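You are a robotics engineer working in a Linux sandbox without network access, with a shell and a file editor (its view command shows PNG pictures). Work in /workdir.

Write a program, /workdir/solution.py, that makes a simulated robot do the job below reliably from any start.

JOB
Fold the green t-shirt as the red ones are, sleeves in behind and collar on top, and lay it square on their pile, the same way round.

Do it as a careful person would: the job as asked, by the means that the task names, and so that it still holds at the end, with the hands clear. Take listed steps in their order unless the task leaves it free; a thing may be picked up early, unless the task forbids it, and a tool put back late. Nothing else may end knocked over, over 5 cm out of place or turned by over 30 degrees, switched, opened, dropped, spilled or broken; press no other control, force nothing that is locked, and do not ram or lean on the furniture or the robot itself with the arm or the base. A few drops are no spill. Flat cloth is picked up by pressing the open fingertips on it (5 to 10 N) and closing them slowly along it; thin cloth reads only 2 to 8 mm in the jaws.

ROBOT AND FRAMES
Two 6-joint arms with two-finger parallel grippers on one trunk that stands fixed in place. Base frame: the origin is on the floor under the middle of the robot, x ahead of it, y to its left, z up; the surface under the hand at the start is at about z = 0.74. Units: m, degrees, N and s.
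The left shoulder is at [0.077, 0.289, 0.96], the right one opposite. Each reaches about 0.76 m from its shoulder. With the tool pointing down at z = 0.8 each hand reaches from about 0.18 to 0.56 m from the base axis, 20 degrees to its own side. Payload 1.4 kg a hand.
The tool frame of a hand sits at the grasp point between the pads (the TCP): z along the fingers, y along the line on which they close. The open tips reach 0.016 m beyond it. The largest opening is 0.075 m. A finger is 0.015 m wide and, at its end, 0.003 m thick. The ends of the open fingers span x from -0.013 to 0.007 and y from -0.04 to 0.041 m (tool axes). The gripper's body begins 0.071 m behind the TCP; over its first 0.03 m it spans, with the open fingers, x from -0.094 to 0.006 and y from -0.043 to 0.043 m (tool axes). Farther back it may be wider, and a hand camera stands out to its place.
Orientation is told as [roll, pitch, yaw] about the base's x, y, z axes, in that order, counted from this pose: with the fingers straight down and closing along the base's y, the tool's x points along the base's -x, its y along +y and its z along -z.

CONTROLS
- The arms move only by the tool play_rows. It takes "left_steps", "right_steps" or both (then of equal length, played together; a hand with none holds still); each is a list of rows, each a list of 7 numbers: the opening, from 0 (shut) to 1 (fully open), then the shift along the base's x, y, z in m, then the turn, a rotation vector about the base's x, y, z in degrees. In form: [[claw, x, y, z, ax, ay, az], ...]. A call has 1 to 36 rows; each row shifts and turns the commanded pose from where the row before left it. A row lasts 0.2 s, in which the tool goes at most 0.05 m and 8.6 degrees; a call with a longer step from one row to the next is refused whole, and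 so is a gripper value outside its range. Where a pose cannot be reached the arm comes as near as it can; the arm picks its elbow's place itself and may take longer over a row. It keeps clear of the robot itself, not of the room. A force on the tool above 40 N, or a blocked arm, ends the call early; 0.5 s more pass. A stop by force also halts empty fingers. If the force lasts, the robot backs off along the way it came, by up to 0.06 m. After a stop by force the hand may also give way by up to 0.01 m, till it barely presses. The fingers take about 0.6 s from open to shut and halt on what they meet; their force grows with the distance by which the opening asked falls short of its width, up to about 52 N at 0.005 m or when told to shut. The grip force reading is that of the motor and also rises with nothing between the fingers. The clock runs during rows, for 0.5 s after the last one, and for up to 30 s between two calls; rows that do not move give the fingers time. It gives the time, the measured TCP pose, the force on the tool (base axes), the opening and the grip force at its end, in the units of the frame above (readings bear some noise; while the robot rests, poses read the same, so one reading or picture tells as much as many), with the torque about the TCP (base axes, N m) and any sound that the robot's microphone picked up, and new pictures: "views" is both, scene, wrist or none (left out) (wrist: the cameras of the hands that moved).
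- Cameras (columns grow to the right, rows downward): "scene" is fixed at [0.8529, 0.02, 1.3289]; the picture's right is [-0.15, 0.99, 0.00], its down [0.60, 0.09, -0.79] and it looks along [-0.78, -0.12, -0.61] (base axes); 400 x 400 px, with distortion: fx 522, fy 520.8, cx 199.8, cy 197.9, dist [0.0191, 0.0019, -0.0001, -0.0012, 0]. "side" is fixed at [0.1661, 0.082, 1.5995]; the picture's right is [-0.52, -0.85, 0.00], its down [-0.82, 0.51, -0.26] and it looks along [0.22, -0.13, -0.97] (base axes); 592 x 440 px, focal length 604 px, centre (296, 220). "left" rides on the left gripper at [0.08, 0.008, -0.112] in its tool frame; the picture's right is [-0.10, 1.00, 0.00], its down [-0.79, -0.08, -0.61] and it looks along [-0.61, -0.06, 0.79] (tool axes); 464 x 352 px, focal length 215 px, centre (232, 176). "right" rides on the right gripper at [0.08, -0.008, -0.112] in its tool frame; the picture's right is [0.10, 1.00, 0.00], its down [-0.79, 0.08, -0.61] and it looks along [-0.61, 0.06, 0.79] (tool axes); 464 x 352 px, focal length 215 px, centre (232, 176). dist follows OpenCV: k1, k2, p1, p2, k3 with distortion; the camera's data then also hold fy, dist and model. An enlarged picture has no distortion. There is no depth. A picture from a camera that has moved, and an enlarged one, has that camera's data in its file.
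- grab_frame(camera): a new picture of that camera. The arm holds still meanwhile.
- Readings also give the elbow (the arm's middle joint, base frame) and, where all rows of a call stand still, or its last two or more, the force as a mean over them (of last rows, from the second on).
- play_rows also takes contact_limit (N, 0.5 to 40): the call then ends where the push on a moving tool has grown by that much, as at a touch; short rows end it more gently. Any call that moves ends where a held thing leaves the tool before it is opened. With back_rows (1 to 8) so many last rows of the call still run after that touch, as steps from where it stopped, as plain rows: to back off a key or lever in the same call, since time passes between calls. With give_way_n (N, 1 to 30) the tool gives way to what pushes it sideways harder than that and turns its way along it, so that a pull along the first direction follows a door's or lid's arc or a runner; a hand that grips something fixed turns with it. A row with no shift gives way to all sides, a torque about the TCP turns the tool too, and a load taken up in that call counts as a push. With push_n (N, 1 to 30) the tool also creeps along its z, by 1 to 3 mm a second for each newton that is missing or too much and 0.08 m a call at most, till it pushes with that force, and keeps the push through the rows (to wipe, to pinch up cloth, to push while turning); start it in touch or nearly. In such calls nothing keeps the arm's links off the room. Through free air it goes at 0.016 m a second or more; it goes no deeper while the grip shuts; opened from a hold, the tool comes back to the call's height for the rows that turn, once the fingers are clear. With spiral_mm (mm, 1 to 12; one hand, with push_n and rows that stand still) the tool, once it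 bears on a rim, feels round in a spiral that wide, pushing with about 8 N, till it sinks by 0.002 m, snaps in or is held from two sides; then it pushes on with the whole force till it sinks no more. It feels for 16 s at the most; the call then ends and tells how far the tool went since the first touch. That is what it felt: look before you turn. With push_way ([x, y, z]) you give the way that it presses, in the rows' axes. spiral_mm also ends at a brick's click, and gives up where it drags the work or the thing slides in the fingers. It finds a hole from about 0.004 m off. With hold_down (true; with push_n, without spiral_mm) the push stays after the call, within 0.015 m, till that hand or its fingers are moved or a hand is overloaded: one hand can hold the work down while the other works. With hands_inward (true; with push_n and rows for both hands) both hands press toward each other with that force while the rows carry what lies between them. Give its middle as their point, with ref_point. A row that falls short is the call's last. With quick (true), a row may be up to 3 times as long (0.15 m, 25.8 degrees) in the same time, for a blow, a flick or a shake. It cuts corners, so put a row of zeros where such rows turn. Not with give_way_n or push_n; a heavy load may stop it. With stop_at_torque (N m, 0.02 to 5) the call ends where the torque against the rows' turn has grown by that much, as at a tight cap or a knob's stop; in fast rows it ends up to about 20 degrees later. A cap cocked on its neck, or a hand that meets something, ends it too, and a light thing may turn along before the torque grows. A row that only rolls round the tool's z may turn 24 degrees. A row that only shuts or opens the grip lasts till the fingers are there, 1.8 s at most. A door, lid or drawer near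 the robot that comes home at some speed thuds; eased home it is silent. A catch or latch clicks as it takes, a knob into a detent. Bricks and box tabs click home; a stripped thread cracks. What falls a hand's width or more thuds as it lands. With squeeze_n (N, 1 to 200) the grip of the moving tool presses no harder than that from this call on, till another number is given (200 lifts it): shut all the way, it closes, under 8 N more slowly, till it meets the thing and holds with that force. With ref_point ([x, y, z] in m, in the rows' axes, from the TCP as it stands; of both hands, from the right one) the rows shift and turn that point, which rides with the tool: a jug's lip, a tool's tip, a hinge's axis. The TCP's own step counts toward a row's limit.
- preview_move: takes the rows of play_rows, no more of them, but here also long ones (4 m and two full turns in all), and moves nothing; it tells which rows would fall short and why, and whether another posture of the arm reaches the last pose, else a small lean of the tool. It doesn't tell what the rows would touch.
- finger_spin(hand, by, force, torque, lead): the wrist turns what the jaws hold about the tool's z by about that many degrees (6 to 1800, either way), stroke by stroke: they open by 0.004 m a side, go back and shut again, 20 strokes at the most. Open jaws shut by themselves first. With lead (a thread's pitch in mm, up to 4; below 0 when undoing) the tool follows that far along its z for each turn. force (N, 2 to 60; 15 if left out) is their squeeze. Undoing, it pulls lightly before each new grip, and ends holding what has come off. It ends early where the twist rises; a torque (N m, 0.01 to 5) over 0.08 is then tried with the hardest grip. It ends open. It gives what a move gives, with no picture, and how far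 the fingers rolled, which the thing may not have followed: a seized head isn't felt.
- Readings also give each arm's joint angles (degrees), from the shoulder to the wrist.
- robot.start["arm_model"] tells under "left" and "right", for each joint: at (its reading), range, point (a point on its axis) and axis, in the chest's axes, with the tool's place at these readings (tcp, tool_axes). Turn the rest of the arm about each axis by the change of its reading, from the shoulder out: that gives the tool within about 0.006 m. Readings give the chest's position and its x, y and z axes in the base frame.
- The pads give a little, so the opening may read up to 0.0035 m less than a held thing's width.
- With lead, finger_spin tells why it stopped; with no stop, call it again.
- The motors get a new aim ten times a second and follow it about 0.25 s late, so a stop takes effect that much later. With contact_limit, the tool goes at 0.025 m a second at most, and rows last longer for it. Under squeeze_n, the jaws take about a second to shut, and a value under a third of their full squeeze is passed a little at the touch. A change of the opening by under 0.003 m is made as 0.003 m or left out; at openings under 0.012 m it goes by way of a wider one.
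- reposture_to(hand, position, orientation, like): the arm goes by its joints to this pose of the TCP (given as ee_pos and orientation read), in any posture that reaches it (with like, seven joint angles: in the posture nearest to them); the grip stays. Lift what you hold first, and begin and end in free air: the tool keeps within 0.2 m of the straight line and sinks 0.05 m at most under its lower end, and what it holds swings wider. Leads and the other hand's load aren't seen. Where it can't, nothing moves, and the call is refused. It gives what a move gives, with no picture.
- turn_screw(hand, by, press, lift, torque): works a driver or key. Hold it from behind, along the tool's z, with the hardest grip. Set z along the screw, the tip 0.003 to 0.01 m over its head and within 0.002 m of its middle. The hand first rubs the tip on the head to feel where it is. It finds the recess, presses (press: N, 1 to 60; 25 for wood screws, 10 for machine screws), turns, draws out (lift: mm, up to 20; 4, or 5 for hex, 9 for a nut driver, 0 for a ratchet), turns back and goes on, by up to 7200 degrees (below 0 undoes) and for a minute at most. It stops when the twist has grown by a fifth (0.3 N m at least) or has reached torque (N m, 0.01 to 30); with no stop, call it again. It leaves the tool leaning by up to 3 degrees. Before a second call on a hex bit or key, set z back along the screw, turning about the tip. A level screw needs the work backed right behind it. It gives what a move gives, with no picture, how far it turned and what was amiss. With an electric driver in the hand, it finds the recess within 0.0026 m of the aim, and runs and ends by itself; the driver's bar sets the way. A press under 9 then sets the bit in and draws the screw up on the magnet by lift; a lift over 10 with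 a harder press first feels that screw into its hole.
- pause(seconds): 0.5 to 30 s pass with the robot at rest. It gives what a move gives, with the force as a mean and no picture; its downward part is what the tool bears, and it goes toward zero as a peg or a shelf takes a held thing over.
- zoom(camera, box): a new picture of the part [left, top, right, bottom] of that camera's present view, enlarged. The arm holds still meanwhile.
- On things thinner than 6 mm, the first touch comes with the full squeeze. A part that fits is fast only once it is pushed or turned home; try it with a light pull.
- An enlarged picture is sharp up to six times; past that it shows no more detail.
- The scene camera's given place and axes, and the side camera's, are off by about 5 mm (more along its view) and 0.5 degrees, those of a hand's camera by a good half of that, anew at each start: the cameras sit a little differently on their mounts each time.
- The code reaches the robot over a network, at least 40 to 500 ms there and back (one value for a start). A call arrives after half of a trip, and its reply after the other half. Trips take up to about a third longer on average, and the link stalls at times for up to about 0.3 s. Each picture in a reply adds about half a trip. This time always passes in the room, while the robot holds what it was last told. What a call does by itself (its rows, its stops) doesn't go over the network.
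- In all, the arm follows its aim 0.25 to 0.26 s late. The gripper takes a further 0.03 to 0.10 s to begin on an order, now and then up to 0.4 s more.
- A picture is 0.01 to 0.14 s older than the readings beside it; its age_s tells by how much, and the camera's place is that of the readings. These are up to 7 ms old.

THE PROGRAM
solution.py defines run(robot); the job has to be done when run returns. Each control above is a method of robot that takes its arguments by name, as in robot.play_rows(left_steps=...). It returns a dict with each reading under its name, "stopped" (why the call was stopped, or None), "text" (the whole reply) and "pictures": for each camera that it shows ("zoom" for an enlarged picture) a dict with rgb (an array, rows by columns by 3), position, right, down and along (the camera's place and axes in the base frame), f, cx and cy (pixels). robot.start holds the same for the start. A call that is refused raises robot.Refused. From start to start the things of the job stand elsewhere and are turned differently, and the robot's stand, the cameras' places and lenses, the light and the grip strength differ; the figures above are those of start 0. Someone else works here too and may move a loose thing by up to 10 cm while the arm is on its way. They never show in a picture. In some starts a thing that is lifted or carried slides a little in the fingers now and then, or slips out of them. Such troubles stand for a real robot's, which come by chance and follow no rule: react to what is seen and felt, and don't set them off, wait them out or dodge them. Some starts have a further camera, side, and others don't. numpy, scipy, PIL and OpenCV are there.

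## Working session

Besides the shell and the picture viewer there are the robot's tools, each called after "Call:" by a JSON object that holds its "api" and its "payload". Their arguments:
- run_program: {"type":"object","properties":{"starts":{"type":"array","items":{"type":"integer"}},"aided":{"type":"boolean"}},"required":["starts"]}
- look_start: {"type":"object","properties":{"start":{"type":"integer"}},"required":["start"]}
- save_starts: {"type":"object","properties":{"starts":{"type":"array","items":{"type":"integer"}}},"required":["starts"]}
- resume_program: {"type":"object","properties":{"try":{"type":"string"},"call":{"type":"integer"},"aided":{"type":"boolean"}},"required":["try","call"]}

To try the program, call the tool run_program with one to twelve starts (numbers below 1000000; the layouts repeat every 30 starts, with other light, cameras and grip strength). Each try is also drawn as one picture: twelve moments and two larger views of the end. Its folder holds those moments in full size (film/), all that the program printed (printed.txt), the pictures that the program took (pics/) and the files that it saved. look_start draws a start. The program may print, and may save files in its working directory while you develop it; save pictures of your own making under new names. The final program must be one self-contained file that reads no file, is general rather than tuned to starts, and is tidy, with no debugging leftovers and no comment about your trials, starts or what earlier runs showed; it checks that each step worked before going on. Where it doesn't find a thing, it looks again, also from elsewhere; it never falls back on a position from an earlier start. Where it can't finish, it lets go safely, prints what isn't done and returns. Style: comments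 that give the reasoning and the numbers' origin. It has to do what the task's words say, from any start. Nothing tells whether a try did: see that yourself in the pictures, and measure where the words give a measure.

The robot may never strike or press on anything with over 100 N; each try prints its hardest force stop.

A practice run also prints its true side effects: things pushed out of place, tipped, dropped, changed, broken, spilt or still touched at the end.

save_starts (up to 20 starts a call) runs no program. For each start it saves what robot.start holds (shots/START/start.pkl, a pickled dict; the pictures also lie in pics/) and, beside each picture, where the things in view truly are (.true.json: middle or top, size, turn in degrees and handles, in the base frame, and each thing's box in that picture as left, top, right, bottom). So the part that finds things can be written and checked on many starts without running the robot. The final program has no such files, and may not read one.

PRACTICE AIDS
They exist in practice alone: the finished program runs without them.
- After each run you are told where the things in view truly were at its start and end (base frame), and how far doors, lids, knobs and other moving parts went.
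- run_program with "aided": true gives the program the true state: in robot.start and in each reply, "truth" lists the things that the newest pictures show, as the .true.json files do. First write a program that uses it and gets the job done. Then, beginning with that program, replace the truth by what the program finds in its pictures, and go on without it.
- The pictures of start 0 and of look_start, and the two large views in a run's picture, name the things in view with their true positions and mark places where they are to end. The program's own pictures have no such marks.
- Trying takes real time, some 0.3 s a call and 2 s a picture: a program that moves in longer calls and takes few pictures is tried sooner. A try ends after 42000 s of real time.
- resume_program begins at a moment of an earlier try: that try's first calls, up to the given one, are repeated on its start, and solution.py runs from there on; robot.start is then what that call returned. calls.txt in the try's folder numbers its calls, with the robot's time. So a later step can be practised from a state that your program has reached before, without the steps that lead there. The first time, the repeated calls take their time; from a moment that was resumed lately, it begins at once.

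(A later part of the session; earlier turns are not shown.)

```bash
cd /workdir && ls -la src exp tools && wc -l src/*.py
```

```text
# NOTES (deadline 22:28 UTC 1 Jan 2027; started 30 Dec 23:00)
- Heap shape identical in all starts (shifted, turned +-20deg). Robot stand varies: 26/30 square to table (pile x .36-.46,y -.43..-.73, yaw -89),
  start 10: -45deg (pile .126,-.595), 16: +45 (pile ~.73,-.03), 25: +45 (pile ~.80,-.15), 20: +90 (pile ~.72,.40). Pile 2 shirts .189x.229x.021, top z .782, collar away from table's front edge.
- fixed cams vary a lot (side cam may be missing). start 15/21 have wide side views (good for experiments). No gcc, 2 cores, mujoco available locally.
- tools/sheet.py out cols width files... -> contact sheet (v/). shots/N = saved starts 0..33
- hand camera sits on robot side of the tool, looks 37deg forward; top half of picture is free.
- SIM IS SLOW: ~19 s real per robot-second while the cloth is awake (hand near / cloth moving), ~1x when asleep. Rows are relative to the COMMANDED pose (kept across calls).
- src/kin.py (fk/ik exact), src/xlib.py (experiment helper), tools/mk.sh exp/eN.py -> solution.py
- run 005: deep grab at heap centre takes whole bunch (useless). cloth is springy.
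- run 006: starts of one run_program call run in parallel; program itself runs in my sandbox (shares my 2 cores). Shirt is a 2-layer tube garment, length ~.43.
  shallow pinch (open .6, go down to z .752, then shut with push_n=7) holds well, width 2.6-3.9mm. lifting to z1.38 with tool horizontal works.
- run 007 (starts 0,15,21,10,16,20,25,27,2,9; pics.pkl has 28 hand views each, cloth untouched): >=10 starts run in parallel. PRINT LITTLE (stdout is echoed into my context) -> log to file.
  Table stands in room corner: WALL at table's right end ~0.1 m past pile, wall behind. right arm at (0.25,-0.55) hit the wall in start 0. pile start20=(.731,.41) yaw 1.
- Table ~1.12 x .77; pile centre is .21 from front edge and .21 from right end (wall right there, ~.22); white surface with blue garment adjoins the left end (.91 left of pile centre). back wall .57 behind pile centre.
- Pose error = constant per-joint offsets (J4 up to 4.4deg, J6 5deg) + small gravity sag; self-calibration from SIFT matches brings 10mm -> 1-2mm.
PLAN: calibrate -> lowest-point regrasps on table until diagonal (sleeve tip + opposite hem corner) -> 2-hand lay-down -> fit folded template -> hem corners -> lay face down
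  -> side folds -> half fold -> ONE-handed carry to pile (left arm can't reach it).
exp:
total 48
drwxr-xr-x  2 agent agent 4096 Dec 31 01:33 .
drwxr-xr-x 12 agent agent 4096 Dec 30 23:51 ..
-rw-r--r--  1 agent agent 1158 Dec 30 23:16 e1.py
-rw-r--r--  1 agent agent 1122 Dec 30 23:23 e2.py
-rw-r--r--  1 agent agent  969 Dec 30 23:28 e3.py
-rw-r--r--  1 agent agent 1126 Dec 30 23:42 e4.py
-rw-r--r--  1 agent agent 4613 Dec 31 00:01 e5.py
-rw-r--r--  1 agent agent 5151 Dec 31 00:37 e6.py
-rw-r--r--  1 agent agent 1963 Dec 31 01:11 e7.py
-rw-r--r--  1 agent agent 2328 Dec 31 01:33 e8.py

src:
total 92
drwxr-xr-x  2 agent agent  4096 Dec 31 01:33 .
drwxr-xr-x 12 agent agent  4096 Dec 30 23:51 ..
-rw-r--r--  1 agent agent  5588 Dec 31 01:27 a_arm.py
-rw-r--r--  1 agent agent 12367 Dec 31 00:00 b_cal.py
-rw-r--r--  1 agent agent 10215 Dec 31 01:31 c_rig.py
-rw-r--r--  1 agent agent  6915 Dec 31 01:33 d_see.py
-rw-r--r--  1 agent agent  4888 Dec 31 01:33 d_shirt.py
-rw-r--r--  1 agent agent 13205 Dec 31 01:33 e_work.py
-rw-r--r--  1 agent agent 14643 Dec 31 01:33 f_job.py

tools:
total 84
drwxr-xr-x  2 agent agent 4096 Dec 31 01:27 .
drwxr-xr-x 12 agent agent 4096 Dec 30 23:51 ..
-rw-r--r--  1 agent agent 2388 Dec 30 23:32 ba0.py
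-rw-r--r--  1 agent agent 1874 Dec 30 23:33 ba1.py
-rw-r--r--  1 agent agent 2098 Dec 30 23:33 ba2.py
-rw-r--r--  1 agent agent 2570 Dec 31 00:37 dev.py
-rw-r--r--  1 agent agent 1950 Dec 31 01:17 fitbody.py
-rw-r--r--  1 agent agent 2558 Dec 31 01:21 fitbody2.py
-rw-r--r--  1 agent agent 1371 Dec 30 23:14 geo.py
-rw-r--r--  1 agent agent  856 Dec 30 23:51 lib.py
-rwxr-xr-x  1 agent agent  272 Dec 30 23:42 mk.sh
-rw-r--r--  1 agent agent 4464 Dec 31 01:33 mock.py
-rw-r--r--  1 agent agent  940 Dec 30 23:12 sheet.py
-rw-r--r--  1 agent agent  477 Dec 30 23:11 summ.py
-rw-r--r--  1 agent agent 1660 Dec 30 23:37 tcal.py
-rw-r--r--  1 agent agent 1934 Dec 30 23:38 tcal2.py
-rw-r--r--  1 agent agent  848 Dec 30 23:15 tkin.py
-rw-r--r--  1 agent agent  869 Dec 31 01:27 tlie.py
-rw-r--r--  1 agent agent 1910 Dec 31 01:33 tops.py
-rw-r--r--  1 agent agent  772 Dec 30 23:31 vis.py
  158 src/a_arm.py
  238 src/b_cal.py
  189 src/c_rig.py
  142 src/d_see.py
   95 src/d_shirt.py
  222 src/e_work.py
  252 src/f_job.py
 1296 total
```

```bash
cd /workdir && cat src/a_arm.py src/c_rig.py
```

```text
import itertools
import math
import re

import cv2
import numpy as np
from scipy.ndimage import gaussian_filter1d
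from scipy.spatial.transform import Rotation

TABLE = 0.74        # height of the table top, as the task gives it
HANDS = ("left", "right")
SIDE = {"left": 1, "right": -1}
OTHER = {"left": "right", "right": "left"}


class Trouble(Exception):
    """A step did not work; the text says which."""


# ---------------------------------------------------------------- geometry

def rx(deg):
    c, s = math.cos(math.radians(deg)), math.sin(math.radians(deg))
    return np.array([[1, 0, 0], [0, c, -s], [0, s, c]])


def ry(deg):
    c, s = math.cos(math.radians(deg)), math.sin(math.radians(deg))
    return np.array([[c, 0, s], [0, 1, 0], [-s, 0, c]])


def rz(deg):
    c, s = math.cos(math.radians(deg)), math.sin(math.radians(deg))
    return np.array([[c, -s, 0], [s, c, 0], [0, 0, 1]])


def turned(points, deg):
    """Points in the plane, turned about the origin."""
    return np.asarray(points, float) @ rz(deg)[:2, :2].T


def heading(v):
    return math.degrees(math.atan2(v[1], v[0]))


def way(deg):
    return turned([1, 0], deg)


def wrap(deg, period=360):
    return (deg + period / 2) % period - period / 2


def norm(v):
    return np.linalg.norm(v, axis=-1)


def unit(v):
    return v / (norm(v)[..., None] + 1e-12)


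def at(xy, z):
    return np.array([xy[0], xy[1], z])


# ---------------------------------------------------------------- the arms
# Link sizes and joint ranges are those of robot.start["arm_model"], with its
# empty third joint left out. Both arms are alike but for the joints' signs.

LOW = np.array([-148, -88, 2, -88, 2, -118])
HIGH = np.array([173, 118, 175, 88, 178, 118])
UPPER_ARM = 0.264
FOREARM = np.array([0.245, 0, 0.06])
WRIST = 0.074
TOOL = np.array([0.044, 0, 0.1663])     # from the wrist's centre to the TCP
FLANGE = np.array([[0, 0, 1], [0, 1, 0], [-1, 0, 0]])
TIP = np.array([-0.003, 0, 0.016])      # from the TCP to the middle of the fingertips
CAMERA = np.array([0.08, 0, -0.112])    # from the TCP to the hand's camera
DOWN = np.diag([-1, 1, -1])             # tool axes with the fingers straight down
SHOULDER = {hand: np.array([0.06, 0.3 * SIDE[hand], 0.96]) for hand in HANDS}


def chain(hand, q):
    """Shoulder, elbow, both wrist joints and TCP, and the tool's axes."""
    R = rz(-SIDE[hand] * q[0])
    shoulder = SHOULDER[hand] + 0.02 * R[:, 0]
    R = R @ ry(q[1])
    elbow = shoulder + UPPER_ARM * R[:, 2]
    R = R @ ry(q[2] - 90)
    wrist = elbow + R @ FOREARM
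    R = R @ ry(q[3])
    centre = wrist + WRIST * R[:, 0]
    R = R @ rz(SIDE[hand] * (q[4] - 90)) @ rx(-SIDE[hand] * q[5]) @ FLANGE
    return np.array([shoulder, elbow, wrist, centre, centre + R @ TOOL]), R


def forward(hand, q):
    joints, R = chain(hand, q)
    return joints[-1], R


def inverse(hand, p, R):
    """Joint angles (elbow up) for a tool pose; None where the arm is too short."""
    w = p - R @ TOOL - SHOULDER[hand]
    azimuth = heading(w)
    M = rz(-azimuth) @ R @ FLANGE.T
    pitch = (math.atan2(-M[2, 0], M[0, 0]) + math.pi / 2) % math.tau - math.pi / 2
    out = math.hypot(w[0], w[1]) - 0.02 - WRIST * math.cos(pitch)
    up = w[2] + WRIST * math.sin(pitch)
    d, fore = math.hypot(out, up), math.hypot(*FOREARM)
    if not 0.03 < d < UPPER_ARM + fore:
        return None
    lift = math.atan2(out, up) - math.acos((UPPER_ARM**2 + d * d - fore**2) / (2 * UPPER_ARM * d))
    bend = math.acos((d * d - UPPER_ARM**2 - fore**2) / (2 * UPPER_ARM * fore))
    bend += math.atan2(FOREARM[2], FOREARM[0])
    s = SIDE[hand]
    return np.degrees([-s * math.radians(azimuth), lift, bend, pitch - lift - bend + math.pi / 2,
                       math.pi / 2 + s * math.asin(max(-1, min(1, M[1, 0]))),
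                       -s * math.atan2(-M[1, 2], M[1, 1])])


def lever(hand, q):
    """How hard the arm's own weight turns each joint, about 1 at full stretch."""
    (shoulder, elbow, wrist, _, tcp), R = chain(hand, q)
    out = rz(-SIDE[hand] * q[0])[:, 0]
    mass = tcp - R @ [0.044, 0, 0.09]
    return np.array([0, (mass + 0.5 * elbow - 1.5 * shoulder) @ out / 0.5, (mass - elbow) @ out / 0.3,
                     (mass - wrist) @ out / 0.15, math.cos(math.radians(q[4])), 0])


# Balls (tool axes, radius) round the fingers, the housing and the camera.
GRIPPER_BALLS = np.array([
    [0, 0, 0.01, 0.025], [0, 0.035, -0.045, 0.028], [0, -0.035, -0.045, 0.028], [-0.044, 0, -0.11, 0.05],
    [-0.005, 0.05, -0.1, 0.027], [-0.005, -0.05, -0.1, 0.027], [-0.09, 0.055, -0.1, 0.027],
    [-0.09, -0.055, -0.1, 0.027], [0.085, 0, -0.12, 0.03]])


def body(hand, q):
    """Balls (centres, radii) that cover the arm from the elbow on, and the gripper."""
    (_, elbow, wrist, centre, tcp), R = chain(hand, q)
    return (np.vstack([np.linspace(elbow, wrist, 5), centre, tcp + GRIPPER_BALLS[:, :3] @ R.T]),
            np.r_[[0.05] * 6, GRIPPER_BALLS[:, 3]])


def gap(postures):
    """The least distance between the two arms."""
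    (a, a_radii), (b, b_radii) = (body(hand, postures[hand]) for hand in HANDS)
    return (norm(a[:, None] - b) - a_radii[:, None] - b_radii).min()


def strain(hand, q, force):
    """How far beyond q the motors must aim for the fingertips to push with `force`.
    The joints are springs: 80 N m a radian in the arm, 10 in the wrist."""
    def tip(q):
        p, R = forward(hand, q)
        return p + R @ TIP
    travel = np.array([tip(q + step) - tip(q) for step in np.eye(6) * 0.01]) / math.radians(0.01)
    return np.degrees(travel @ force / [80, 80, 80, 10, 10, 10])


# ---------------------------------------------------------------- moving

# The platform that bears the arms: its front, top and half width, and how far each ball
# of `body` must keep from it. These are the bounds at which preview_move objects.
PLATFORM = np.array([0.175, 0.93, 0.45])
PLATFORM_MARGINS = np.array([-1, 0, 0.05, 0.05, 0.05, 0.072, 0.025, 0, 0, 0.072, 0, 0, 0, 0, -0.025])
WRIST_TURN = 105    # the last joint's range, less what its offset may take
CLEAR = 0.025       # the gap between the arms below which the robot may refuse to go on
PARKED = np.array([-5, -5, 95, 80, 90, 0], float)      # high, drawn in, before its own shoulder


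def stance(yaw, lean):
    """Tool axes for fingers closing across `yaw`, their tips swung toward `lean` by its length in degrees."""
    return Rotation.from_rotvec([lean[1], -lean[0], 0], degrees=True).as_matrix() @ rz(yaw) @ DOWN


class Rig:
    """The robot with its calibration. Postures (q) are joint readings;
    poses are the true place of the fingertips and the tool's true axes."""

    def __init__(self, robot):
        self.robot, self.reply = robot, robot.start
        self.calibration = Calibration()
        self.shift = {hand: np.zeros(3) for hand in HANDS}
        self.aim = {hand: self.posture(hand) for hand in HANDS}     # what the motors were last told
        self.grip = {hand: float(self.width(hand) > 0.02) for hand in HANDS}
        self.walls = []     # pairs of a point on the wall and its normal into the room

    def posture(self, hand):
        return np.delete(self.reply[hand + "_joint angles"], 2)

    def width(self, hand):
        return self.reply[hand + "_gripper_width"]

    def pose(self, hand, q=None):
        q = self.posture(hand) if q is None else q
        p, R = forward(hand, q + self.calibration.offset(hand, q))
        return p + R @ TIP + self.shift[hand], R

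    def tip(self, hand, q=None):
        return self.pose(hand, q)[0]

    def allowed(self, hand, q):
        """Inside the joints' ranges, short of the straight elbow (where small steps
        swing the joints), off the robot's own platform and the table, and 3 cm off the walls."""
        if (q < LOW + 2).any() or (q > HIGH - 2).any() or q[2] < 26:
            return False
        centres, radii = body(hand, q)
        beyond = np.c_[centres[:, 0], centres[:, 2], np.abs(centres[:, 1])] - PLATFORM
        if (norm(beyond.clip(0)) + beyond.max(1).clip(None, 0) < PLATFORM_MARGINS).any():
            return False
        if (centres[9:, 2] - radii[9:]).min() < min(TABLE, centres[6, 2]):
            return False
        return all(((centres[:, :2] - point) @ normal - radii).min() > 0.03 for point, normal in self.walls)

    def solve(self, hand, p, R):
        """The posture for a true pose, or None."""
        q = inverse(hand, p - R @ TIP - self.shift[hand], R)
        if q is None:
            return None
        q = q - self.calibration.offset(hand, q)
        return q if self.allowed(hand, q) else None

    def least_tilt(self, hand, p, axes, least, most):
        """The least tilt for which `axes(tilt)` can be had at p, with its posture."""
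        step = 8
        for tilt in np.r_[np.arange(least, most, step), most]:
            q = self.solve(hand, p, axes(tilt))
            if q is not None:
                while tilt > least and step > 1:
                    step /= 2
                    less = self.solve(hand, p, axes(tilt - step))
                    tilt, q = (tilt, q) if less is None else (tilt - step, less)
                return tilt, q
        return None, None

    def reach(self, hand, p, yaw, lean=(0, 0)):
        """A posture for carrying, or None. `yaw` and `lean` are kept as far as the arm allows:
        far off the tips have to swing outward, and close to the robot inward."""
        out = heading(p - SHOULDER[hand])
        yaw = out + np.clip(yaw - out, -WRIST_TURN, WRIST_TURN)
        for share, most in itertools.product((1, 0.6, 0) if any(lean) else (0,), (110, -30)):
            swing = way(out) * np.sign(most)
            q = self.least_tilt(hand, p, lambda tilt: stance(yaw, np.multiply(lean, share) + tilt * swing), 0, abs(most))[1]
            if q is not None:
                return q
        return None

    def calibrate(self, views):
        count = self.calibration.fit(views)
        self.shift = {hand: self.calibration.shift(hand) for hand in HANDS}
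        return count

    def view(self, camera, picture=None):
        if picture is None:
            picture = self.robot.grab_frame(camera=camera)["pictures"][camera]
        view = self.calibration.place(View(camera, picture, self.posture(camera) if camera in HANDS else None))
        for hand in set(HANDS) - {camera}:
            view.hide(*body(hand, self.posture(hand)))
        return view

    def wrist_views(self):
        """The hand cameras' pictures that came with the last move."""
        return [self.view(hand, self.reply["pictures"][hand]) for hand in HANDS if hand in self.reply["pictures"]]

    def rows(self, hand, postures, grips):
        poses = [forward(hand, q) for q in (self.aim[hand], *postures)]
        return [[float(grip), *(p1 - p0).tolist(), *Rotation.from_matrix(R1 @ R0.T).as_rotvec(degrees=True).tolist()]
                for (p0, R0), (p1, R1), grip in zip(poses, poses[1:], grips)]

    def play(self, postures, grips=None, views="none"):
        """Plays one row for each posture (hand -> list). True if all rows were played.
        Rows are steps, so after one that fell short the readings say where to go on from.
        A hand that has lost its cloth goes on too; one that has met something does not."""
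        count = len(next(iter(postures.values())))
        grips = {hand: np.broadcast_to((grips or {}).get(hand, self.grip[hand]), count) for hand in postures}
        first = hitches = 0
        while first < count:
            last = min(first + 36, count)
            steps = {hand + "_steps": self.rows(hand, postures[hand][first:last], grips[hand][first:last])
                     for hand in postures}
            rows = np.vstack(list(steps.values()))
            length = max(norm(rows[:, 1:4]).max() / 0.0495, norm(rows[:, 4:]).max() / 8.5)
            if length > 3 or hitches > 3:
                return False
            self.reply = self.robot.play_rows(views=views if last == count else "none", quick=bool(length > 1), **steps)
            cut = re.search(r"(?:out of reach|stopped).*?row (\d+)", self.reply["text"])
            first, hitches = first + int(cut[1]) if cut else last, hitches + bool(cut)
            for hand in postures:
                self.aim[hand] = self.posture(hand) if cut or self.reply["stopped"] else postures[hand][first - 1]
                self.grip[hand] = float(grips[hand][first - 1])
            if re.search("force|blocked", str(self.reply["stopped"])):
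                return False
        return True

    def lag(self, hand):
        """How far the fingertips are from where they were told to be."""
        return self.tip(hand, self.aim[hand]) - self.tip(hand)

    def spaced(self, routes, speed):
        """Routes (hand -> equally many postures) cut into rows at about `speed` m/s.
        The joints go straight from posture to posture, so they stay in their ranges."""
        if any(q is None for route in routes.values() for q in route):
            raise Trouble("a place on the way is out of reach")
        routes = {hand: np.array([self.aim[hand], *route]) for hand, route in routes.items()}
        knots = np.arange(len(next(iter(routes.values()))))
        fine = np.linspace(0, knots[-1], 4 * knots[-1] + 1)
        rows = np.full(len(fine) - 1, 1e-4)
        for hand, route in routes.items():
            poses = [forward(hand, q) for q in np.array([np.interp(fine, knots, joint) for joint in route.T]).T]
            shift = norm(np.diff([p for p, _ in poses], axis=0))
            turns = Rotation.from_matrix([R for _, R in poses])
            turn = np.degrees((turns[1:] * turns[:-1].inv()).magnitude())
            rows = np.maximum(rows, np.maximum(shift / (0.2 * speed), turn / min(20, max(8, 45 * speed))))
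        clock = np.r_[0, np.cumsum(rows)]
        stops = np.interp(np.linspace(0, clock[-1], math.ceil(clock[-1]) + 1)[1:], clock, fine)
        return {hand: list(np.array([np.interp(stops, knots, joint) for joint in route.T]).T)
                for hand, route in routes.items()}

    def move(self, routes, speed=0.24, grips=None, rest=0, views="none"):
        postures = {hand: path + path[-1:] * rest for hand, path in self.spaced(routes, speed).items()}
        return self.play(postures, grips, views)

    def keep_apart(self, routes, start=None):
        """Whether the arms keep clear of each other along the routes."""
        count = len(next(iter(routes.values())))
        start = dict(self.aim, **(start or {}))
        left, right = (np.array([start[hand], *routes.get(hand, [start[hand]] * count)]) for hand in HANDS)
        least = min(CLEAR, gap(start))
        for k in range(count):
            parts = math.ceil(np.abs(np.r_[left[k + 1] - left[k], right[k + 1] - right[k]]).max() / 12)
            for share in np.linspace(0, 1, parts + 1)[1:]:
                if gap({"left": left[k] + share * (left[k + 1] - left[k]),
                        "right": right[k] + share * (right[k + 1] - right[k])}) < least - 1e-6:
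                    return False
        return True

    def travel(self, goals, grips=None, rest=0, views="none"):
        """Takes empty hands to postures: straight, one after the other, or by way of parking."""
        goals = dict(self.aim, **goals)
        ways = {hand: [[goals[hand]] * 2, [self.aim[hand], goals[hand]], [PARKED, goals[hand]]] for hand in HANDS}
        for left, right in sorted(itertools.product(range(3), repeat=2), key=sum):
            routes = {"left": ways["left"][left], "right": ways["right"][right]}
            routes = {hand: route for hand, route in routes.items() if np.abs(np.array(route) - self.aim[hand]).max() > 0}
            if not routes or self.keep_apart(routes):
                break
        return self.move(routes or {"right": [goals["right"]]}, 0.45, grips, rest, views)
```

```bash
cd /workdir && cat src/d_see.py src/d_shirt.py src/e_work.py
```

```text
# ---------------------------------------------------------------- seeing

def disc(radius):
    return cv2.getStructuringElement(cv2.MORPH_ELLIPSE, (2 * round(radius) + 1,) * 2)


def colours(view):
    """Green cloth, red cloth, wood and white print. The bounds lie midway between the
    log green/red of red cloth (-0.9), of wood (-0.25) and of green cloth (0.4)."""
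    green_red, green_blue, light = chroma(view.rgb)
    green = (green_red > 0.05) & (green_blue > 0.16)
    red = (green_red < -0.58) & (green_blue < 0.25)
    wood = (green_red > -0.55) & (green_red <= 0.05) & (green_blue > 0.24) & (light > 3.6)
    white = (green_red > -0.3) & (green_blue < 0.16) & (light > 4.6)
    return np.dstack([green, red, wood, white]).astype(np.float32)


def patch(mask, grid, gap):
    """The largest piece of a mask, with gaps and holes (the print) closed."""
    mask = cv2.morphologyEx(mask.astype(np.uint8), cv2.MORPH_OPEN, disc(1))
    mask = cv2.morphologyEx(mask, cv2.MORPH_CLOSE, disc(gap / 2 / grid.step))
    contours, _ = cv2.findContours(mask, cv2.RETR_EXTERNAL, cv2.CHAIN_APPROX_NONE)
    if not contours:
        return mask > 0, np.zeros((0, 2))
    contour = max(contours, key=cv2.contourArea)
    return cv2.fillPoly(np.zeros_like(mask), [contour], 1) > 0, grid.to_xy(contour[:, 0])


def even_outline(outline, step=0.005):
    """An outline smoothed and in even steps, with its outward normals."""
    closed = np.vstack([outline, outline[:1]])
    along = np.r_[0, np.cumsum(norm(np.diff(closed, axis=0)))]
    stops = np.arange(0, along[-1], step)
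    points = gaussian_filter1d(np.c_[[np.interp(stops, along, x) for x in closed.T]].T, 0.8, axis=0, mode="wrap")
    normals = turned(unit(np.roll(points, -2, 0) - np.roll(points, 2, 0)), 90)
    return points, normals * np.sign(((points - points.mean(0)) * normals).sum())


class TopView:
    """Several pictures laid onto one level plane. Steep and near ones count most, as they
    misplace raised cloth least. Colours that are none of the known ones don't count."""

    def __init__(self, views, grid, z=TABLE + 0.003, slant=1.7):
        self.grid = grid
        votes, total = np.zeros(grid.shape + (4,), np.float32), np.zeros(grid.shape, np.float32)
        for view in views:
            weight = view.sees(grid, slant, z) / ((0.2 + view.slant(grid)**2) * (view.C[2] - z))**2
            votes += view.warp(colours(view), grid, z) * weight[..., None]
            total += weight
        known = votes[..., :3].sum(2)
        self.seen = total > 0
        self.green, self.red, self.wood = np.moveaxis(votes[..., :3] > 0.5 * known[..., None] + 1e-6, -1, 0)
        self.white = votes[..., 3] > 0.5 * total + 1e-6
        rim = cv2.dilate(self.green.astype(np.uint8), disc(0.012 / grid.step)) > 0
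        self.shirt, self.outline = patch(self.green | self.white & rim, grid, 0.008)
        self.area = self.shirt.sum() * grid.step**2
        self.printed = (cv2.erode(self.shirt.astype(np.uint8), disc(0.012 / grid.step)) > 0) & (self.white | self.wood)
        self.rim, self.normals = even_outline(self.outline) if self.area > 0.001 else np.zeros((2, 0, 2))

    def unseen(self):
        """Points just outside the shirt's outline that no picture shows."""
        beyond = self.rim + 0.012 * self.normals
        return beyond[~self.grid.look_up(self.seen, beyond)]

    def inward(self, tip):
        """The direction from a point of the outline into the cloth, and how much of the
        ground round that point is cloth: a half at an edge, a quarter at a corner."""
        cloth = self.grid.xy[self.shirt]
        near = cloth[norm(cloth - tip) < 0.045]
        return unit(near.mean(0) - tip), len(near) * self.grid.step**2 / (math.pi * 0.045**2)


class Box:
    """A rectangle on the table; `size` is along `yaw` and across it."""

    def __init__(self, centre, yaw, size):
        self.centre, self.yaw, self.size = np.asarray(centre, float), yaw, np.asarray(size, float)

    def local(self, xy):
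        return turned(np.asarray(xy)[..., :2] - self.centre, -self.yaw)

    def world(self, uv):
        return turned(uv, self.yaw) + self.centre

    def depth(self, xy):
        """How far inside the points lie; below 0 outside."""
        return (self.size / 2 - np.abs(self.local(xy))).min(-1)

    def corners(self):
        return self.world(np.array([[1, 1], [1, -1], [-1, -1], [-1, 1]]) * self.size / 2)


def best_run(values):
    """First and last-plus-one index of the stretch with the greatest sum, and that sum."""
    total = np.r_[0, np.cumsum(values)]
    gain = total - np.minimum.accumulate(total)
    end = int(gain.argmax())
    return int(total[:end + 1].argmin()), end, gain[end]


def find_table(views):
    """The rectangle on which nearly all views agree to see wood or cloth. The floor has
    a like colour, but lies lower, so that the views disagree about it."""
    grid = Grid((0.5, 0), 1.1, 0.008)
    votes, total = np.zeros(grid.shape, np.float32), np.zeros(grid.shape, np.float32)
    for view in views:
        seen = view.sees(grid, 3)
        votes += view.warp(colours(view)[..., :3].sum(2), grid) * seen
        total += seen
    score = cv2.morphologyEx(votes / (total + 0.01), cv2.MORPH_CLOSE, disc(3)) - 0.85
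    middle, found = (np.array(grid.shape) - 1) / 2, []
    for yaw in range(-45, 45):
        upright = cv2.warpAffine(score, cv2.getRotationMatrix2D(middle, -yaw, 1), grid.shape, borderValue=-1)
        left, right, _ = best_run(np.maximum(upright, -0.03).sum(0))
        for _ in range(2):
            top, bottom, _ = best_run(upright[:, left:right].sum(1))
            left, right, gain = best_run(upright[top:bottom].sum(0))
        centre = (middle - np.array([top + bottom - 1, left + right - 1]) / 2) * grid.step
        found.append((gain, yaw, centre, np.array([bottom - top, right - left]) * grid.step))
    _, yaw, centre, size = max(found, key=lambda fit: fit[0])
    return Box(grid.to_xy(middle) + turned(centre, yaw), yaw, size)


def find_pile(views, grid, z):
    """The red pile as a Box whose yaw points to the collars, or None."""
    top = TopView(views, grid, z, 2.5)
    mask, outline = patch(top.red, grid, 0.03)
    if mask.sum() * grid.step**2 < 0.02:
        return None
    _, size, angle = cv2.minAreaRect(outline.astype(np.float32))
    pile = Box(outline.mean(0), angle + 90 * (size[1] > size[0]), (0, 0))
    # The outermost hundredth on each side is left out, as rounded corners and fringes lie there.
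    low, high = np.percentile(pile.local(grid.xy[mask]), [1, 99], axis=0)
    pile = Box(pile.world((low + high) / 2), pile.yaw, (high - low) / 0.98)
    # The print is on the chest, below the collar, and runs on round the fold.
    printed = pile.local(grid.xy[(pile.depth(grid.xy) > 0.012) & mask & ~top.red])
    if len(printed) and printed[:, 0].mean() > 0:
        pile.yaw += 180
    pile.yaw = wrap(pile.yaw)
    return pile


# ---------------------------------------------------------------- the shirt's shape
# The flat shirt, as measured in top views: u runs from the hem to the collar, v to the side.

HEM_CORNER = np.array([0, 0.152])
ARMPIT = np.array([0.252, 0.155])
CUFF = np.array([0.25, 0.198])
SLEEVE_TIP = np.array([0.335, 0.236])
SHOULDER_SEAM = np.array([0.392, 0.13])
COLLAR_TIP = np.array([0.428, 0.048])
NECK = np.array([0.412, 0])
PRINT = np.array([0.25, 0])
HALF_OUTLINE = [("hem", np.zeros(2)), ("side", HEM_CORNER), ("sleeve", ARMPIT), ("sleeve", CUFF), ("sleeve", SLEEVE_TIP),
                ("shoulder", SHOULDER_SEAM), ("neck", COLLAR_TIP), (None, NECK)]
FLAT = np.array([p for _, p in HALF_OUTLINE] + [p * [1, -1] for _, p in HALF_OUTLINE[-2:0:-1]])


def flat_rim():
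    """Points 1 cm apart round the flat shirt, their outward normals and what they belong to."""
    points, normals, parts = [], [], []
    for side in (1, -1):
        for (part, a), (_, b) in zip(HALF_OUTLINE, HALF_OUTLINE[1:]):
            count = round(norm(b - a) / 0.01)
            points += [(a + (b - a) * (k + 0.5) / count) * [1, side] for k in range(count)]
            normals += [turned(unit(b - a), 90) * [1, side]] * count
            parts += [part + "+-"[side < 0]] * count
    return np.array(points), np.array(normals), np.array(parts)


RIM, RIM_NORMALS, RIM_PARTS = flat_rim()


class Lie(Box):
    """A way in which the flat shirt may lie, fitted to as much of an outline as it explains.
    With `about`, a place on the shirt, only the rim near that place counts."""

    def __init__(self, centre, yaw, top, about=None):
        super().__init__(centre, yaw, (0, 0))
        self.top = top
        heed = np.ones(len(RIM)) if about is None else np.exp(-(norm(RIM - about) / 0.13)**2)
        for slack in (0.028, 0.021, 0.017, 0.014, 0.014, 0.014):
            rim, out = self.world(RIM), turned(RIM_NORMALS, self.yaw)
            apart = norm(rim[:, None] - top.rim) + 0.04 * (1 - out @ top.normals.T)
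            self.fits = np.exp(-(apart.min(1) / slack)**2)
            pivot = heed @ rim / heed.sum()
            slopes = np.c_[out, (turned(rim - pivot, 90) * out).sum(1)]
            misses = ((top.rim[apart.argmin(1)] - rim) * out).sum(1)
            step = np.linalg.solve(slopes.T @ (slopes * (heed * self.fits)[:, None]) + np.diag([0.3, 0.3, 0.01]),
                                   slopes.T @ (misses * heed * self.fits))
            self.centre = pivot + step[:2] + turned(self.centre - pivot, math.degrees(step[2]))
            self.yaw = wrap(self.yaw + math.degrees(step[2]))
        self.share = heed @ self.fits / heed.sum()
        # The length of rim that is found, less a charge for cloth outside the shirt's shape.
        beyond = (top.shirt & (top.grid.fill(self.world(FLAT)) == 0)).sum() * top.grid.step**2
        self.merit = 0.01 * self.fits.sum() - 12 * beyond

    def near(self, place):
        return Lie(self.centre, self.yaw, self.top, place)

    def shows(self, *parts):
        """How much of these parts' rim is found in the outline, from 0 to 1."""
        return self.fits[np.isin(RIM_PARTS, parts)].mean()

    def corner(self, place, outward, within):
        """The outline's outermost point near a corner of the shirt, or None."""
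        rim = self.local(self.top.rim)
        near = np.flatnonzero(norm(rim - place) < within)
        return self.top.rim[near[(rim[near] @ outward).argmax()]] if len(near) else None

    def hem_corner(self, side):
        return self.corner(HEM_CORNER * [1, side], [-1, 0.6 * side], 0.09)

    def sleeve_tip(self, side):
        return self.corner(SLEEVE_TIP * [1, side], [0.5, side], 0.1)

    def print_shows(self):
        """The area of print on the chest."""
        return (np.abs(self.local(self.top.grid.xy[self.top.printed]) - PRINT) < 0.11).all(1).sum() * self.top.grid.step**2


def find_lies(top):
    """The likely ways in which the shirt lies, best first. Each pair of a rim point and an
    outline point that face the same way votes for a place; the best are then refined."""
    points, normals = top.rim, top.normals
    corner, found = points.mean(0) - 0.6, []
    for yaw in range(0, 360, 6):
        i, j = np.nonzero(turned(RIM_NORMALS, yaw) @ normals.T > 0.94)
        cells = ((points[j] - turned(RIM[i], yaw) - corner) / 0.008).astype(int).clip(0, 149)
        votes = np.bincount(cells[:, 0] * 150 + cells[:, 1], minlength=150**2).reshape(150, 150)
        votes = cv2.GaussianBlur(votes.astype(np.float32), (0, 0), 1)
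        found.append((votes.max(), corner + 0.008 * (np.array(divmod(votes.argmax(), 150)) + 0.5), yaw))
    peaks = [fit for k, fit in enumerate(found) if fit[0] >= max(found[k - 1][0], found[(k + 1) % 60][0])]
    lies = [Lie(centre, yaw, top) for _, centre, yaw in sorted(peaks, key=lambda fit: -fit[0])[:10]]
    return sorted(lies, key=lambda lie: -lie.merit)


# ---------------------------------------------------------------- the work place

# Postures for the first look round: high, low and far, with the wrist turned
# each way, so that every joint's offset shows. They keep within 0.47 m of the
# robot's middle, since walls aren't known yet, and the hands 0.25 m apart.
LOOK_ROUND = np.array([
    [22, 10, 89, 79, 90, 6], [18, 24, 80, 70, 90, 30], [4, 10, 70, 85, 70, 100], [4, 30, 60, 86, 90, 110],
    [-10, 25, 70, 80, 65, 90], [-22, 8, 88, 82, 90, 35], [0, -11, 91, 80, 90, 0], [8, 40, 56, 60, 90, 0],
    [15, 22, 94, 60, 100, -35], [20, 10, 70, 85, 110, -70], [10, 20, 65, 85, 120, -90], [10, 30, 60, 86, 90, -110],
    [-15, 23, 76, 72, 90, -40], [20, 5, 88, 84, 90, 20]], float)
PRESS = 7           # N on the cloth, the middle of what the task names
HOVER = 0.1         # the fingertips travel this high, clear of a heap
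OPENING = 0.4       # 30 mm, which gathers a small fold and not a bunch


class Outlooks:
    """The postures from which a hand can look at the table, to choose from."""

    def __init__(self, rig, hand, sample):
        self.rig, self.hand, shapes = rig, hand, []
        for out, z in itertools.product((0.2, 0.28, 0.36, 0.44, 0.52), (0.92, 0.99, 1.06, 1.13)):
            q = rig.reach(hand, at(SHOULDER[hand] + [out, 0, 0], z), 0)
            wrists = [(90, 0), (90, 45), (90, -45), (90, 90), (90, -90), (65, 90), (115, -90), (45, 90), (135, -90)]
            shapes += [np.r_[0, q[1:4], wrist] for wrist in wrists if q is not None]
        p0, R0 = forward(hand, sample.q)
        poses = [forward(hand, q) for q in shapes]
        C = np.array([p + R @ R0.T @ (sample.C - p0) for p, R in poses]) - SHOULDER[hand]
        R = np.array([R @ R0.T @ sample.R for _, R in poses])
        swings = np.arange(-70, 71, 10)
        self.q = np.vstack([np.add(shapes, [swing, 0, 0, 0, 0, 0]) for swing in swings])
        self.C = np.vstack([C @ rz(-SIDE[hand] * swing).T for swing in swings]) + SHOULDER[hand]
        self.R = np.vstack([rz(-SIDE[hand] * swing) @ R for swing in swings])
        self.K = sample.K
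        self.free = cv2.erode(cv2.fillPoly(np.ones_like(sample.free), [View.GRIPPER], 0), disc(14), borderValue=0)

    def best(self, xy, have, other):
        """The posture that adds most to how well the points are seen, and how well that is."""
        sight = np.c_[xy, np.full(len(xy), TABLE)] - self.C[:, None]
        h = sight @ self.R @ self.K.T
        u, v = np.moveaxis((h[..., :2] / np.maximum(h[..., 2:], 0.01)).astype(int), -1, 0)
        well = self.free[v.clip(0, len(self.free) - 1), u.clip(0, self.free.shape[1] - 1)] * (h[..., 2] > 0)
        well = np.maximum(have, well * (0.5 + 0.5 / (1 + 2 * (sight[..., :2]**2).sum(2) / sight[..., 2]**2)))
        travel = np.abs(self.q - self.rig.aim[self.hand]).max(1)
        for k in np.argsort(travel / 3000 - well.mean(1)):
            if self.rig.allowed(self.hand, self.q[k]) and gap({self.hand: self.q[k], OTHER[self.hand]: other}) > 0.1:
                return self.q[k], well[k]
        raise Trouble("no place to look from")


class Bench:
    """The robot at its table: looking, pinching and carrying."""

    def __init__(self, robot):
        self.rig = rig = Rig(robot)
        views = []
        for q in LOOK_ROUND:
            rig.move({hand: [q] for hand in HANDS}, 0.45, {hand: 0 for hand in HANDS}, rest=1, views="wrist")
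            views += rig.wrist_views()
        count = rig.calibrate(views + [rig.view(name) for name in ("scene", "side") if name in robot.start["pictures"]])
        self.table = find_table(views)
        self.pile = find_pile(views, Grid((0.5, 0), (0.6, 1), 0.004), TABLE + 0.03)
        # A wall may stand at any side of the table but those which the robot reaches over.
        for k in range(4):
            normal = way(self.table.yaw + 90 * k)
            point = self.table.centre - normal * self.table.size[k % 2] / 2
            if min((SHOULDER[hand][:2] - point) @ normal for hand in HANDS) > 0.2:
                rig.walls.append((point, normal))
        self.outlooks = {hand: Outlooks(rig, hand, next(v for v in views if v.camera == hand)) for hand in HANDS}
        self.grid = Grid((0.45, 0), (0.42, 0.75), 0.003)
        self.top = TopView(views, self.grid, slant=1)
        trace("room", count, rig.shift, vars(self.table), vars(self.pile), views=views, x=rig.calibration.x, table=self.table, pile=self.pile)
        self.touch_table()

    def touch_table(self):
        """Pictures leave the fingertips' height some millimetres in doubt; a touch settles it."""
        rig, spots = self.rig, {}
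        xy = self.grid.xy[::8, ::8].reshape(-1, 2).astype(float)
        room = np.minimum(self.table.depth(xy), -self.pile.depth(xy))
        room = np.minimum(room, norm(xy - self.top.outline.mean(0)) - 0.17)
        for hand in HANDS:
            merit = np.minimum(room, 0.12) - 0.3 * norm(xy - SHOULDER[hand][:2] - [0.33, -0.08 * SIDE[hand]])
            merit[[any(norm(p - spot.xy) < 0.28 for spot in spots.values()) for p in xy]] = -9
            k = merit.argmax()
            found = self.spots(hand, Grip(xy[k], heading(xy[k] - SHOULDER[hand][:2]), 30))
            if found and room[k] > 0.03 and rig.keep_apart({h: [s.above(0)] for h, s in {**spots, hand: found[0]}.items()}):
                spots[hand] = found[0]
        rig.move({hand: [spot.above(HOVER), spot.above(0.025)] for hand, spot in spots.items()}, 0.35)
        rig.move({hand: [spot.above(-0.018)] for hand, spot in spots.items()}, 0.025, rest=1)
        for hand, spot in spots.items():
            miss = rig.tip(hand)[2] - rig.tip(hand, spot.above(0))[2]
            trace("touch", hand, spot.xy, spot.tilt, miss)
            rig.shift[hand][2] -= np.clip(miss, -0.015, 0.015)
        rig.move({hand: [spot.above(HOVER)] for hand, spot in spots.items()}, 0.35)

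    def views_of(self, xy, hands):
        """Pictures from where the points xy are seen best."""
        rig, views, well = self.rig, [], np.zeros(len(xy))
        for _ in range(3):
            postures = dict(rig.aim, **{hand: PARKED for hand in hands})
            for hand in sorted(hands, key=lambda hand: norm(xy.mean(0) - SHOULDER[hand][:2])):
                postures[hand], well = self.outlooks[hand].best(xy, well, postures[OTHER[hand]])
            rig.travel({hand: postures[hand] for hand in hands}, {hand: 0 for hand in hands}, 1, "wrist")
            views += rig.wrist_views()
            if (well > 0).mean() > 0.95:
                break
        return views

    def look(self, xy, hands=HANDS, z=TABLE + 0.003, tag="look"):
        """A top view of the shirt, which is expected about the points xy."""
        views = self.views_of(xy, hands)
        top = TopView(views, self.grid, z)
        if len(hands) == 2 and len(top.unseen()) > 4:
            views += self.views_of(np.vstack([top.unseen()[::3], top.rim[::12]]), hands)
            top = TopView(views, self.grid, z)
        trace(tag, len(views), round(top.area, 4), views=views, outline=top.outline, z=z, tips={h: self.rig.tip(h) for h in HANDS})
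        self.top = top
        return top

    def spots(self, hand, grip):
        """The ways in which a hand can stand for a grip, best first. The tilt is across the
        closing line, so that both tips lie on the cloth; beyond 40 degrees the camera would too."""
        out, found = heading(grip.xy - SHOULDER[hand][:2]), []
        for turn, half in itertools.product(np.linspace(-grip.stray, grip.stray, 2 * math.ceil(grip.stray / 15) + 1), (-180, 0, 180)):
            yaw = out + wrap(grip.yaw + turn - out, 180) + half
            if abs(yaw - out) > WRIST_TURN + 5:
                continue
            tilt, _ = self.rig.least_tilt(hand, at(grip.xy, grip.z + 0.02), lambda tilt: stance(yaw, tilt * way(yaw)), 0, 40)
            if tilt is not None:
                spot = Spot(self.rig, hand, grip, yaw, tilt + 2 * (tilt > 0), abs(turn) + tilt)
                found += [spot] * all(spot.above(height) is not None for height in (-0.02, 0, 0.02, HOVER))
        return sorted(found, key=lambda spot: spot.cost)

    def route(self, spot, stations):
        """Postures for stations, each a point, a turn since the pinch and a lean."""
        return [self.rig.reach(spot.hand, point, spot.yaw + turn, lean) for point, turn, lean in stations]

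    def plan(self, grips, stations):
        """Spots for the grips from which the hands can go through their stations, or None."""
        options = []
        for hand, grip in grips.items():
            options.append([])
            for spot in self.spots(hand, grip)[:8]:
                route = self.route(spot, stations[hand])
                if any(q is None for q in route):
                    break
                point, turn, _ = stations[hand][-1]
                twist = max(0, abs(spot.yaw + turn - heading(point - SHOULDER[hand])) - WRIST_TURN)
                options[-1].append((spot.cost + grip.strict * twist, spot, [spot.above(HOVER), spot.above(0), *route]))
        for choice in sorted(itertools.product(*options), key=lambda choice: sum(cost for cost, _, _ in choice))[:30]:
            routes = {spot.hand: route for _, spot, route in choice}
            over = {hand: route[0] for hand, route in routes.items()}
            if gap(dict(self.rig.aim, **over)) > CLEAR and self.rig.keep_apart(routes, over):
                return {spot.hand: spot for _, spot, _ in choice}
        return None

    def hover(self, spots):
        """Goes over the spots. In free air the arms end within 6 mm of their aim; far more
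        than that means the aim has been lost track of, and a way down would then be a blow."""
        rig = self.rig
        for _ in range(3):
            done = rig.travel({hand: spot.above(HOVER) for hand, spot in spots.items()},
                              {hand: spot.grip.opening for hand, spot in spots.items()}, views="wrist")
            lost = [hand for hand in spots if norm(rig.lag(hand)) > 0.016]
            if done and not lost:
                trace("hover", views=rig.wrist_views(), marks=[s.xy for s in spots.values()], outline=self.top.outline)
                return
            rig.aim.update({hand: rig.posture(hand) for hand in lost})
        raise Trouble("the hands don't get over the cloth")

    def pinch(self, spots):
        """Presses the open fingertips on the cloth and closes them slowly along it."""
        rig, rows = self.rig, {}
        self.hover(spots)
        for hand, spot in spots.items():
            # The last steps are short, since a touch at more than 3 cm/s is a knock.
            rows[hand] = [spot.above(height) for height in (0.06, 0.03, 0.015, 0.007, 0.002, -0.002)]
            push = strain(hand, rows[hand][-1], [0, 0, -PRESS])
            rows[hand] += [rows[hand][-1] + share * push for share in [0.2, 0.5, *np.linspace(0.75, 1.1, 7)]]
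        closing = np.r_[[1] * 9, 0.75, 0.5, 0.25, 0, 0, 0]
        rig.play(rows, {hand: closing * spot.grip.opening for hand, spot in spots.items()})
        trace("pinched", {h: (rig.tip(h), s.xy, round(s.yaw), float(s.tilt), float(rig.width(h))) for h, s in spots.items()})
        return self.holding(spots)

    def holding(self, hands):
        return all(0.0012 < self.rig.width(hand) < 0.02 for hand in hands)

    def carry(self, spots, stations, speed):
        return self.rig.move({hand: self.route(spot, stations[hand]) for hand, spot in spots.items()}, speed)

    def let_go(self, spots, stations, away):
        """Opens at the last station, then draws the fingers off by `away` and up."""
        rows = {}
        for hand, spot in spots.items():
            point, turn, lean = stations[hand][-1]
            steps = ((0, 0.001), (0, 0.002), (0.15, 0.004), (0.6, 0.012), (1, 0.035), (1, 0.07), (1, 0.11))
            rows[hand] = [self.rig.aim[hand]]
            for q in self.route(spot, [(point + at(share * away, rise), turn, lean) for share, rise in steps]):
                rows[hand].append(rows[hand][-1] if q is None else q)
        self.rig.play({hand: route[1:] for hand, route in rows.items()}, {hand: spot.grip.opening for hand, spot in spots.items()})


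class Grip:
    """A place to pinch, with the fingers closing across `yaw` or up to `stray` off that.
    `strict` says how bad it is if the wrist can't turn all the way with the cloth."""

    def __init__(self, xy, yaw, stray=90, z=TABLE, opening=OPENING, strict=0.5):
        self.xy, self.yaw, self.stray, self.z, self.opening, self.strict = xy, yaw, stray, z, opening, strict


class Spot:
    """A grip with the hand's stance over it."""

    def __init__(self, rig, hand, grip, yaw, tilt, cost):
        self.rig, self.hand, self.grip, self.xy, self.yaw, self.tilt, self.cost = rig, hand, grip, grip.xy, yaw, tilt, cost

    def above(self, height):
        """The posture with the tips' lower corner (10 mm off their middle) so high above the point."""
        p = at(self.xy, self.grip.z + height + 0.01 * math.sin(math.radians(self.tilt)))
        most = self.tilt if height <= 0.02 else self.tilt + 12
        return self.rig.least_tilt(self.hand, p, lambda tilt: stance(self.yaw, tilt * way(self.yaw)), self.tilt, most)[1]
```

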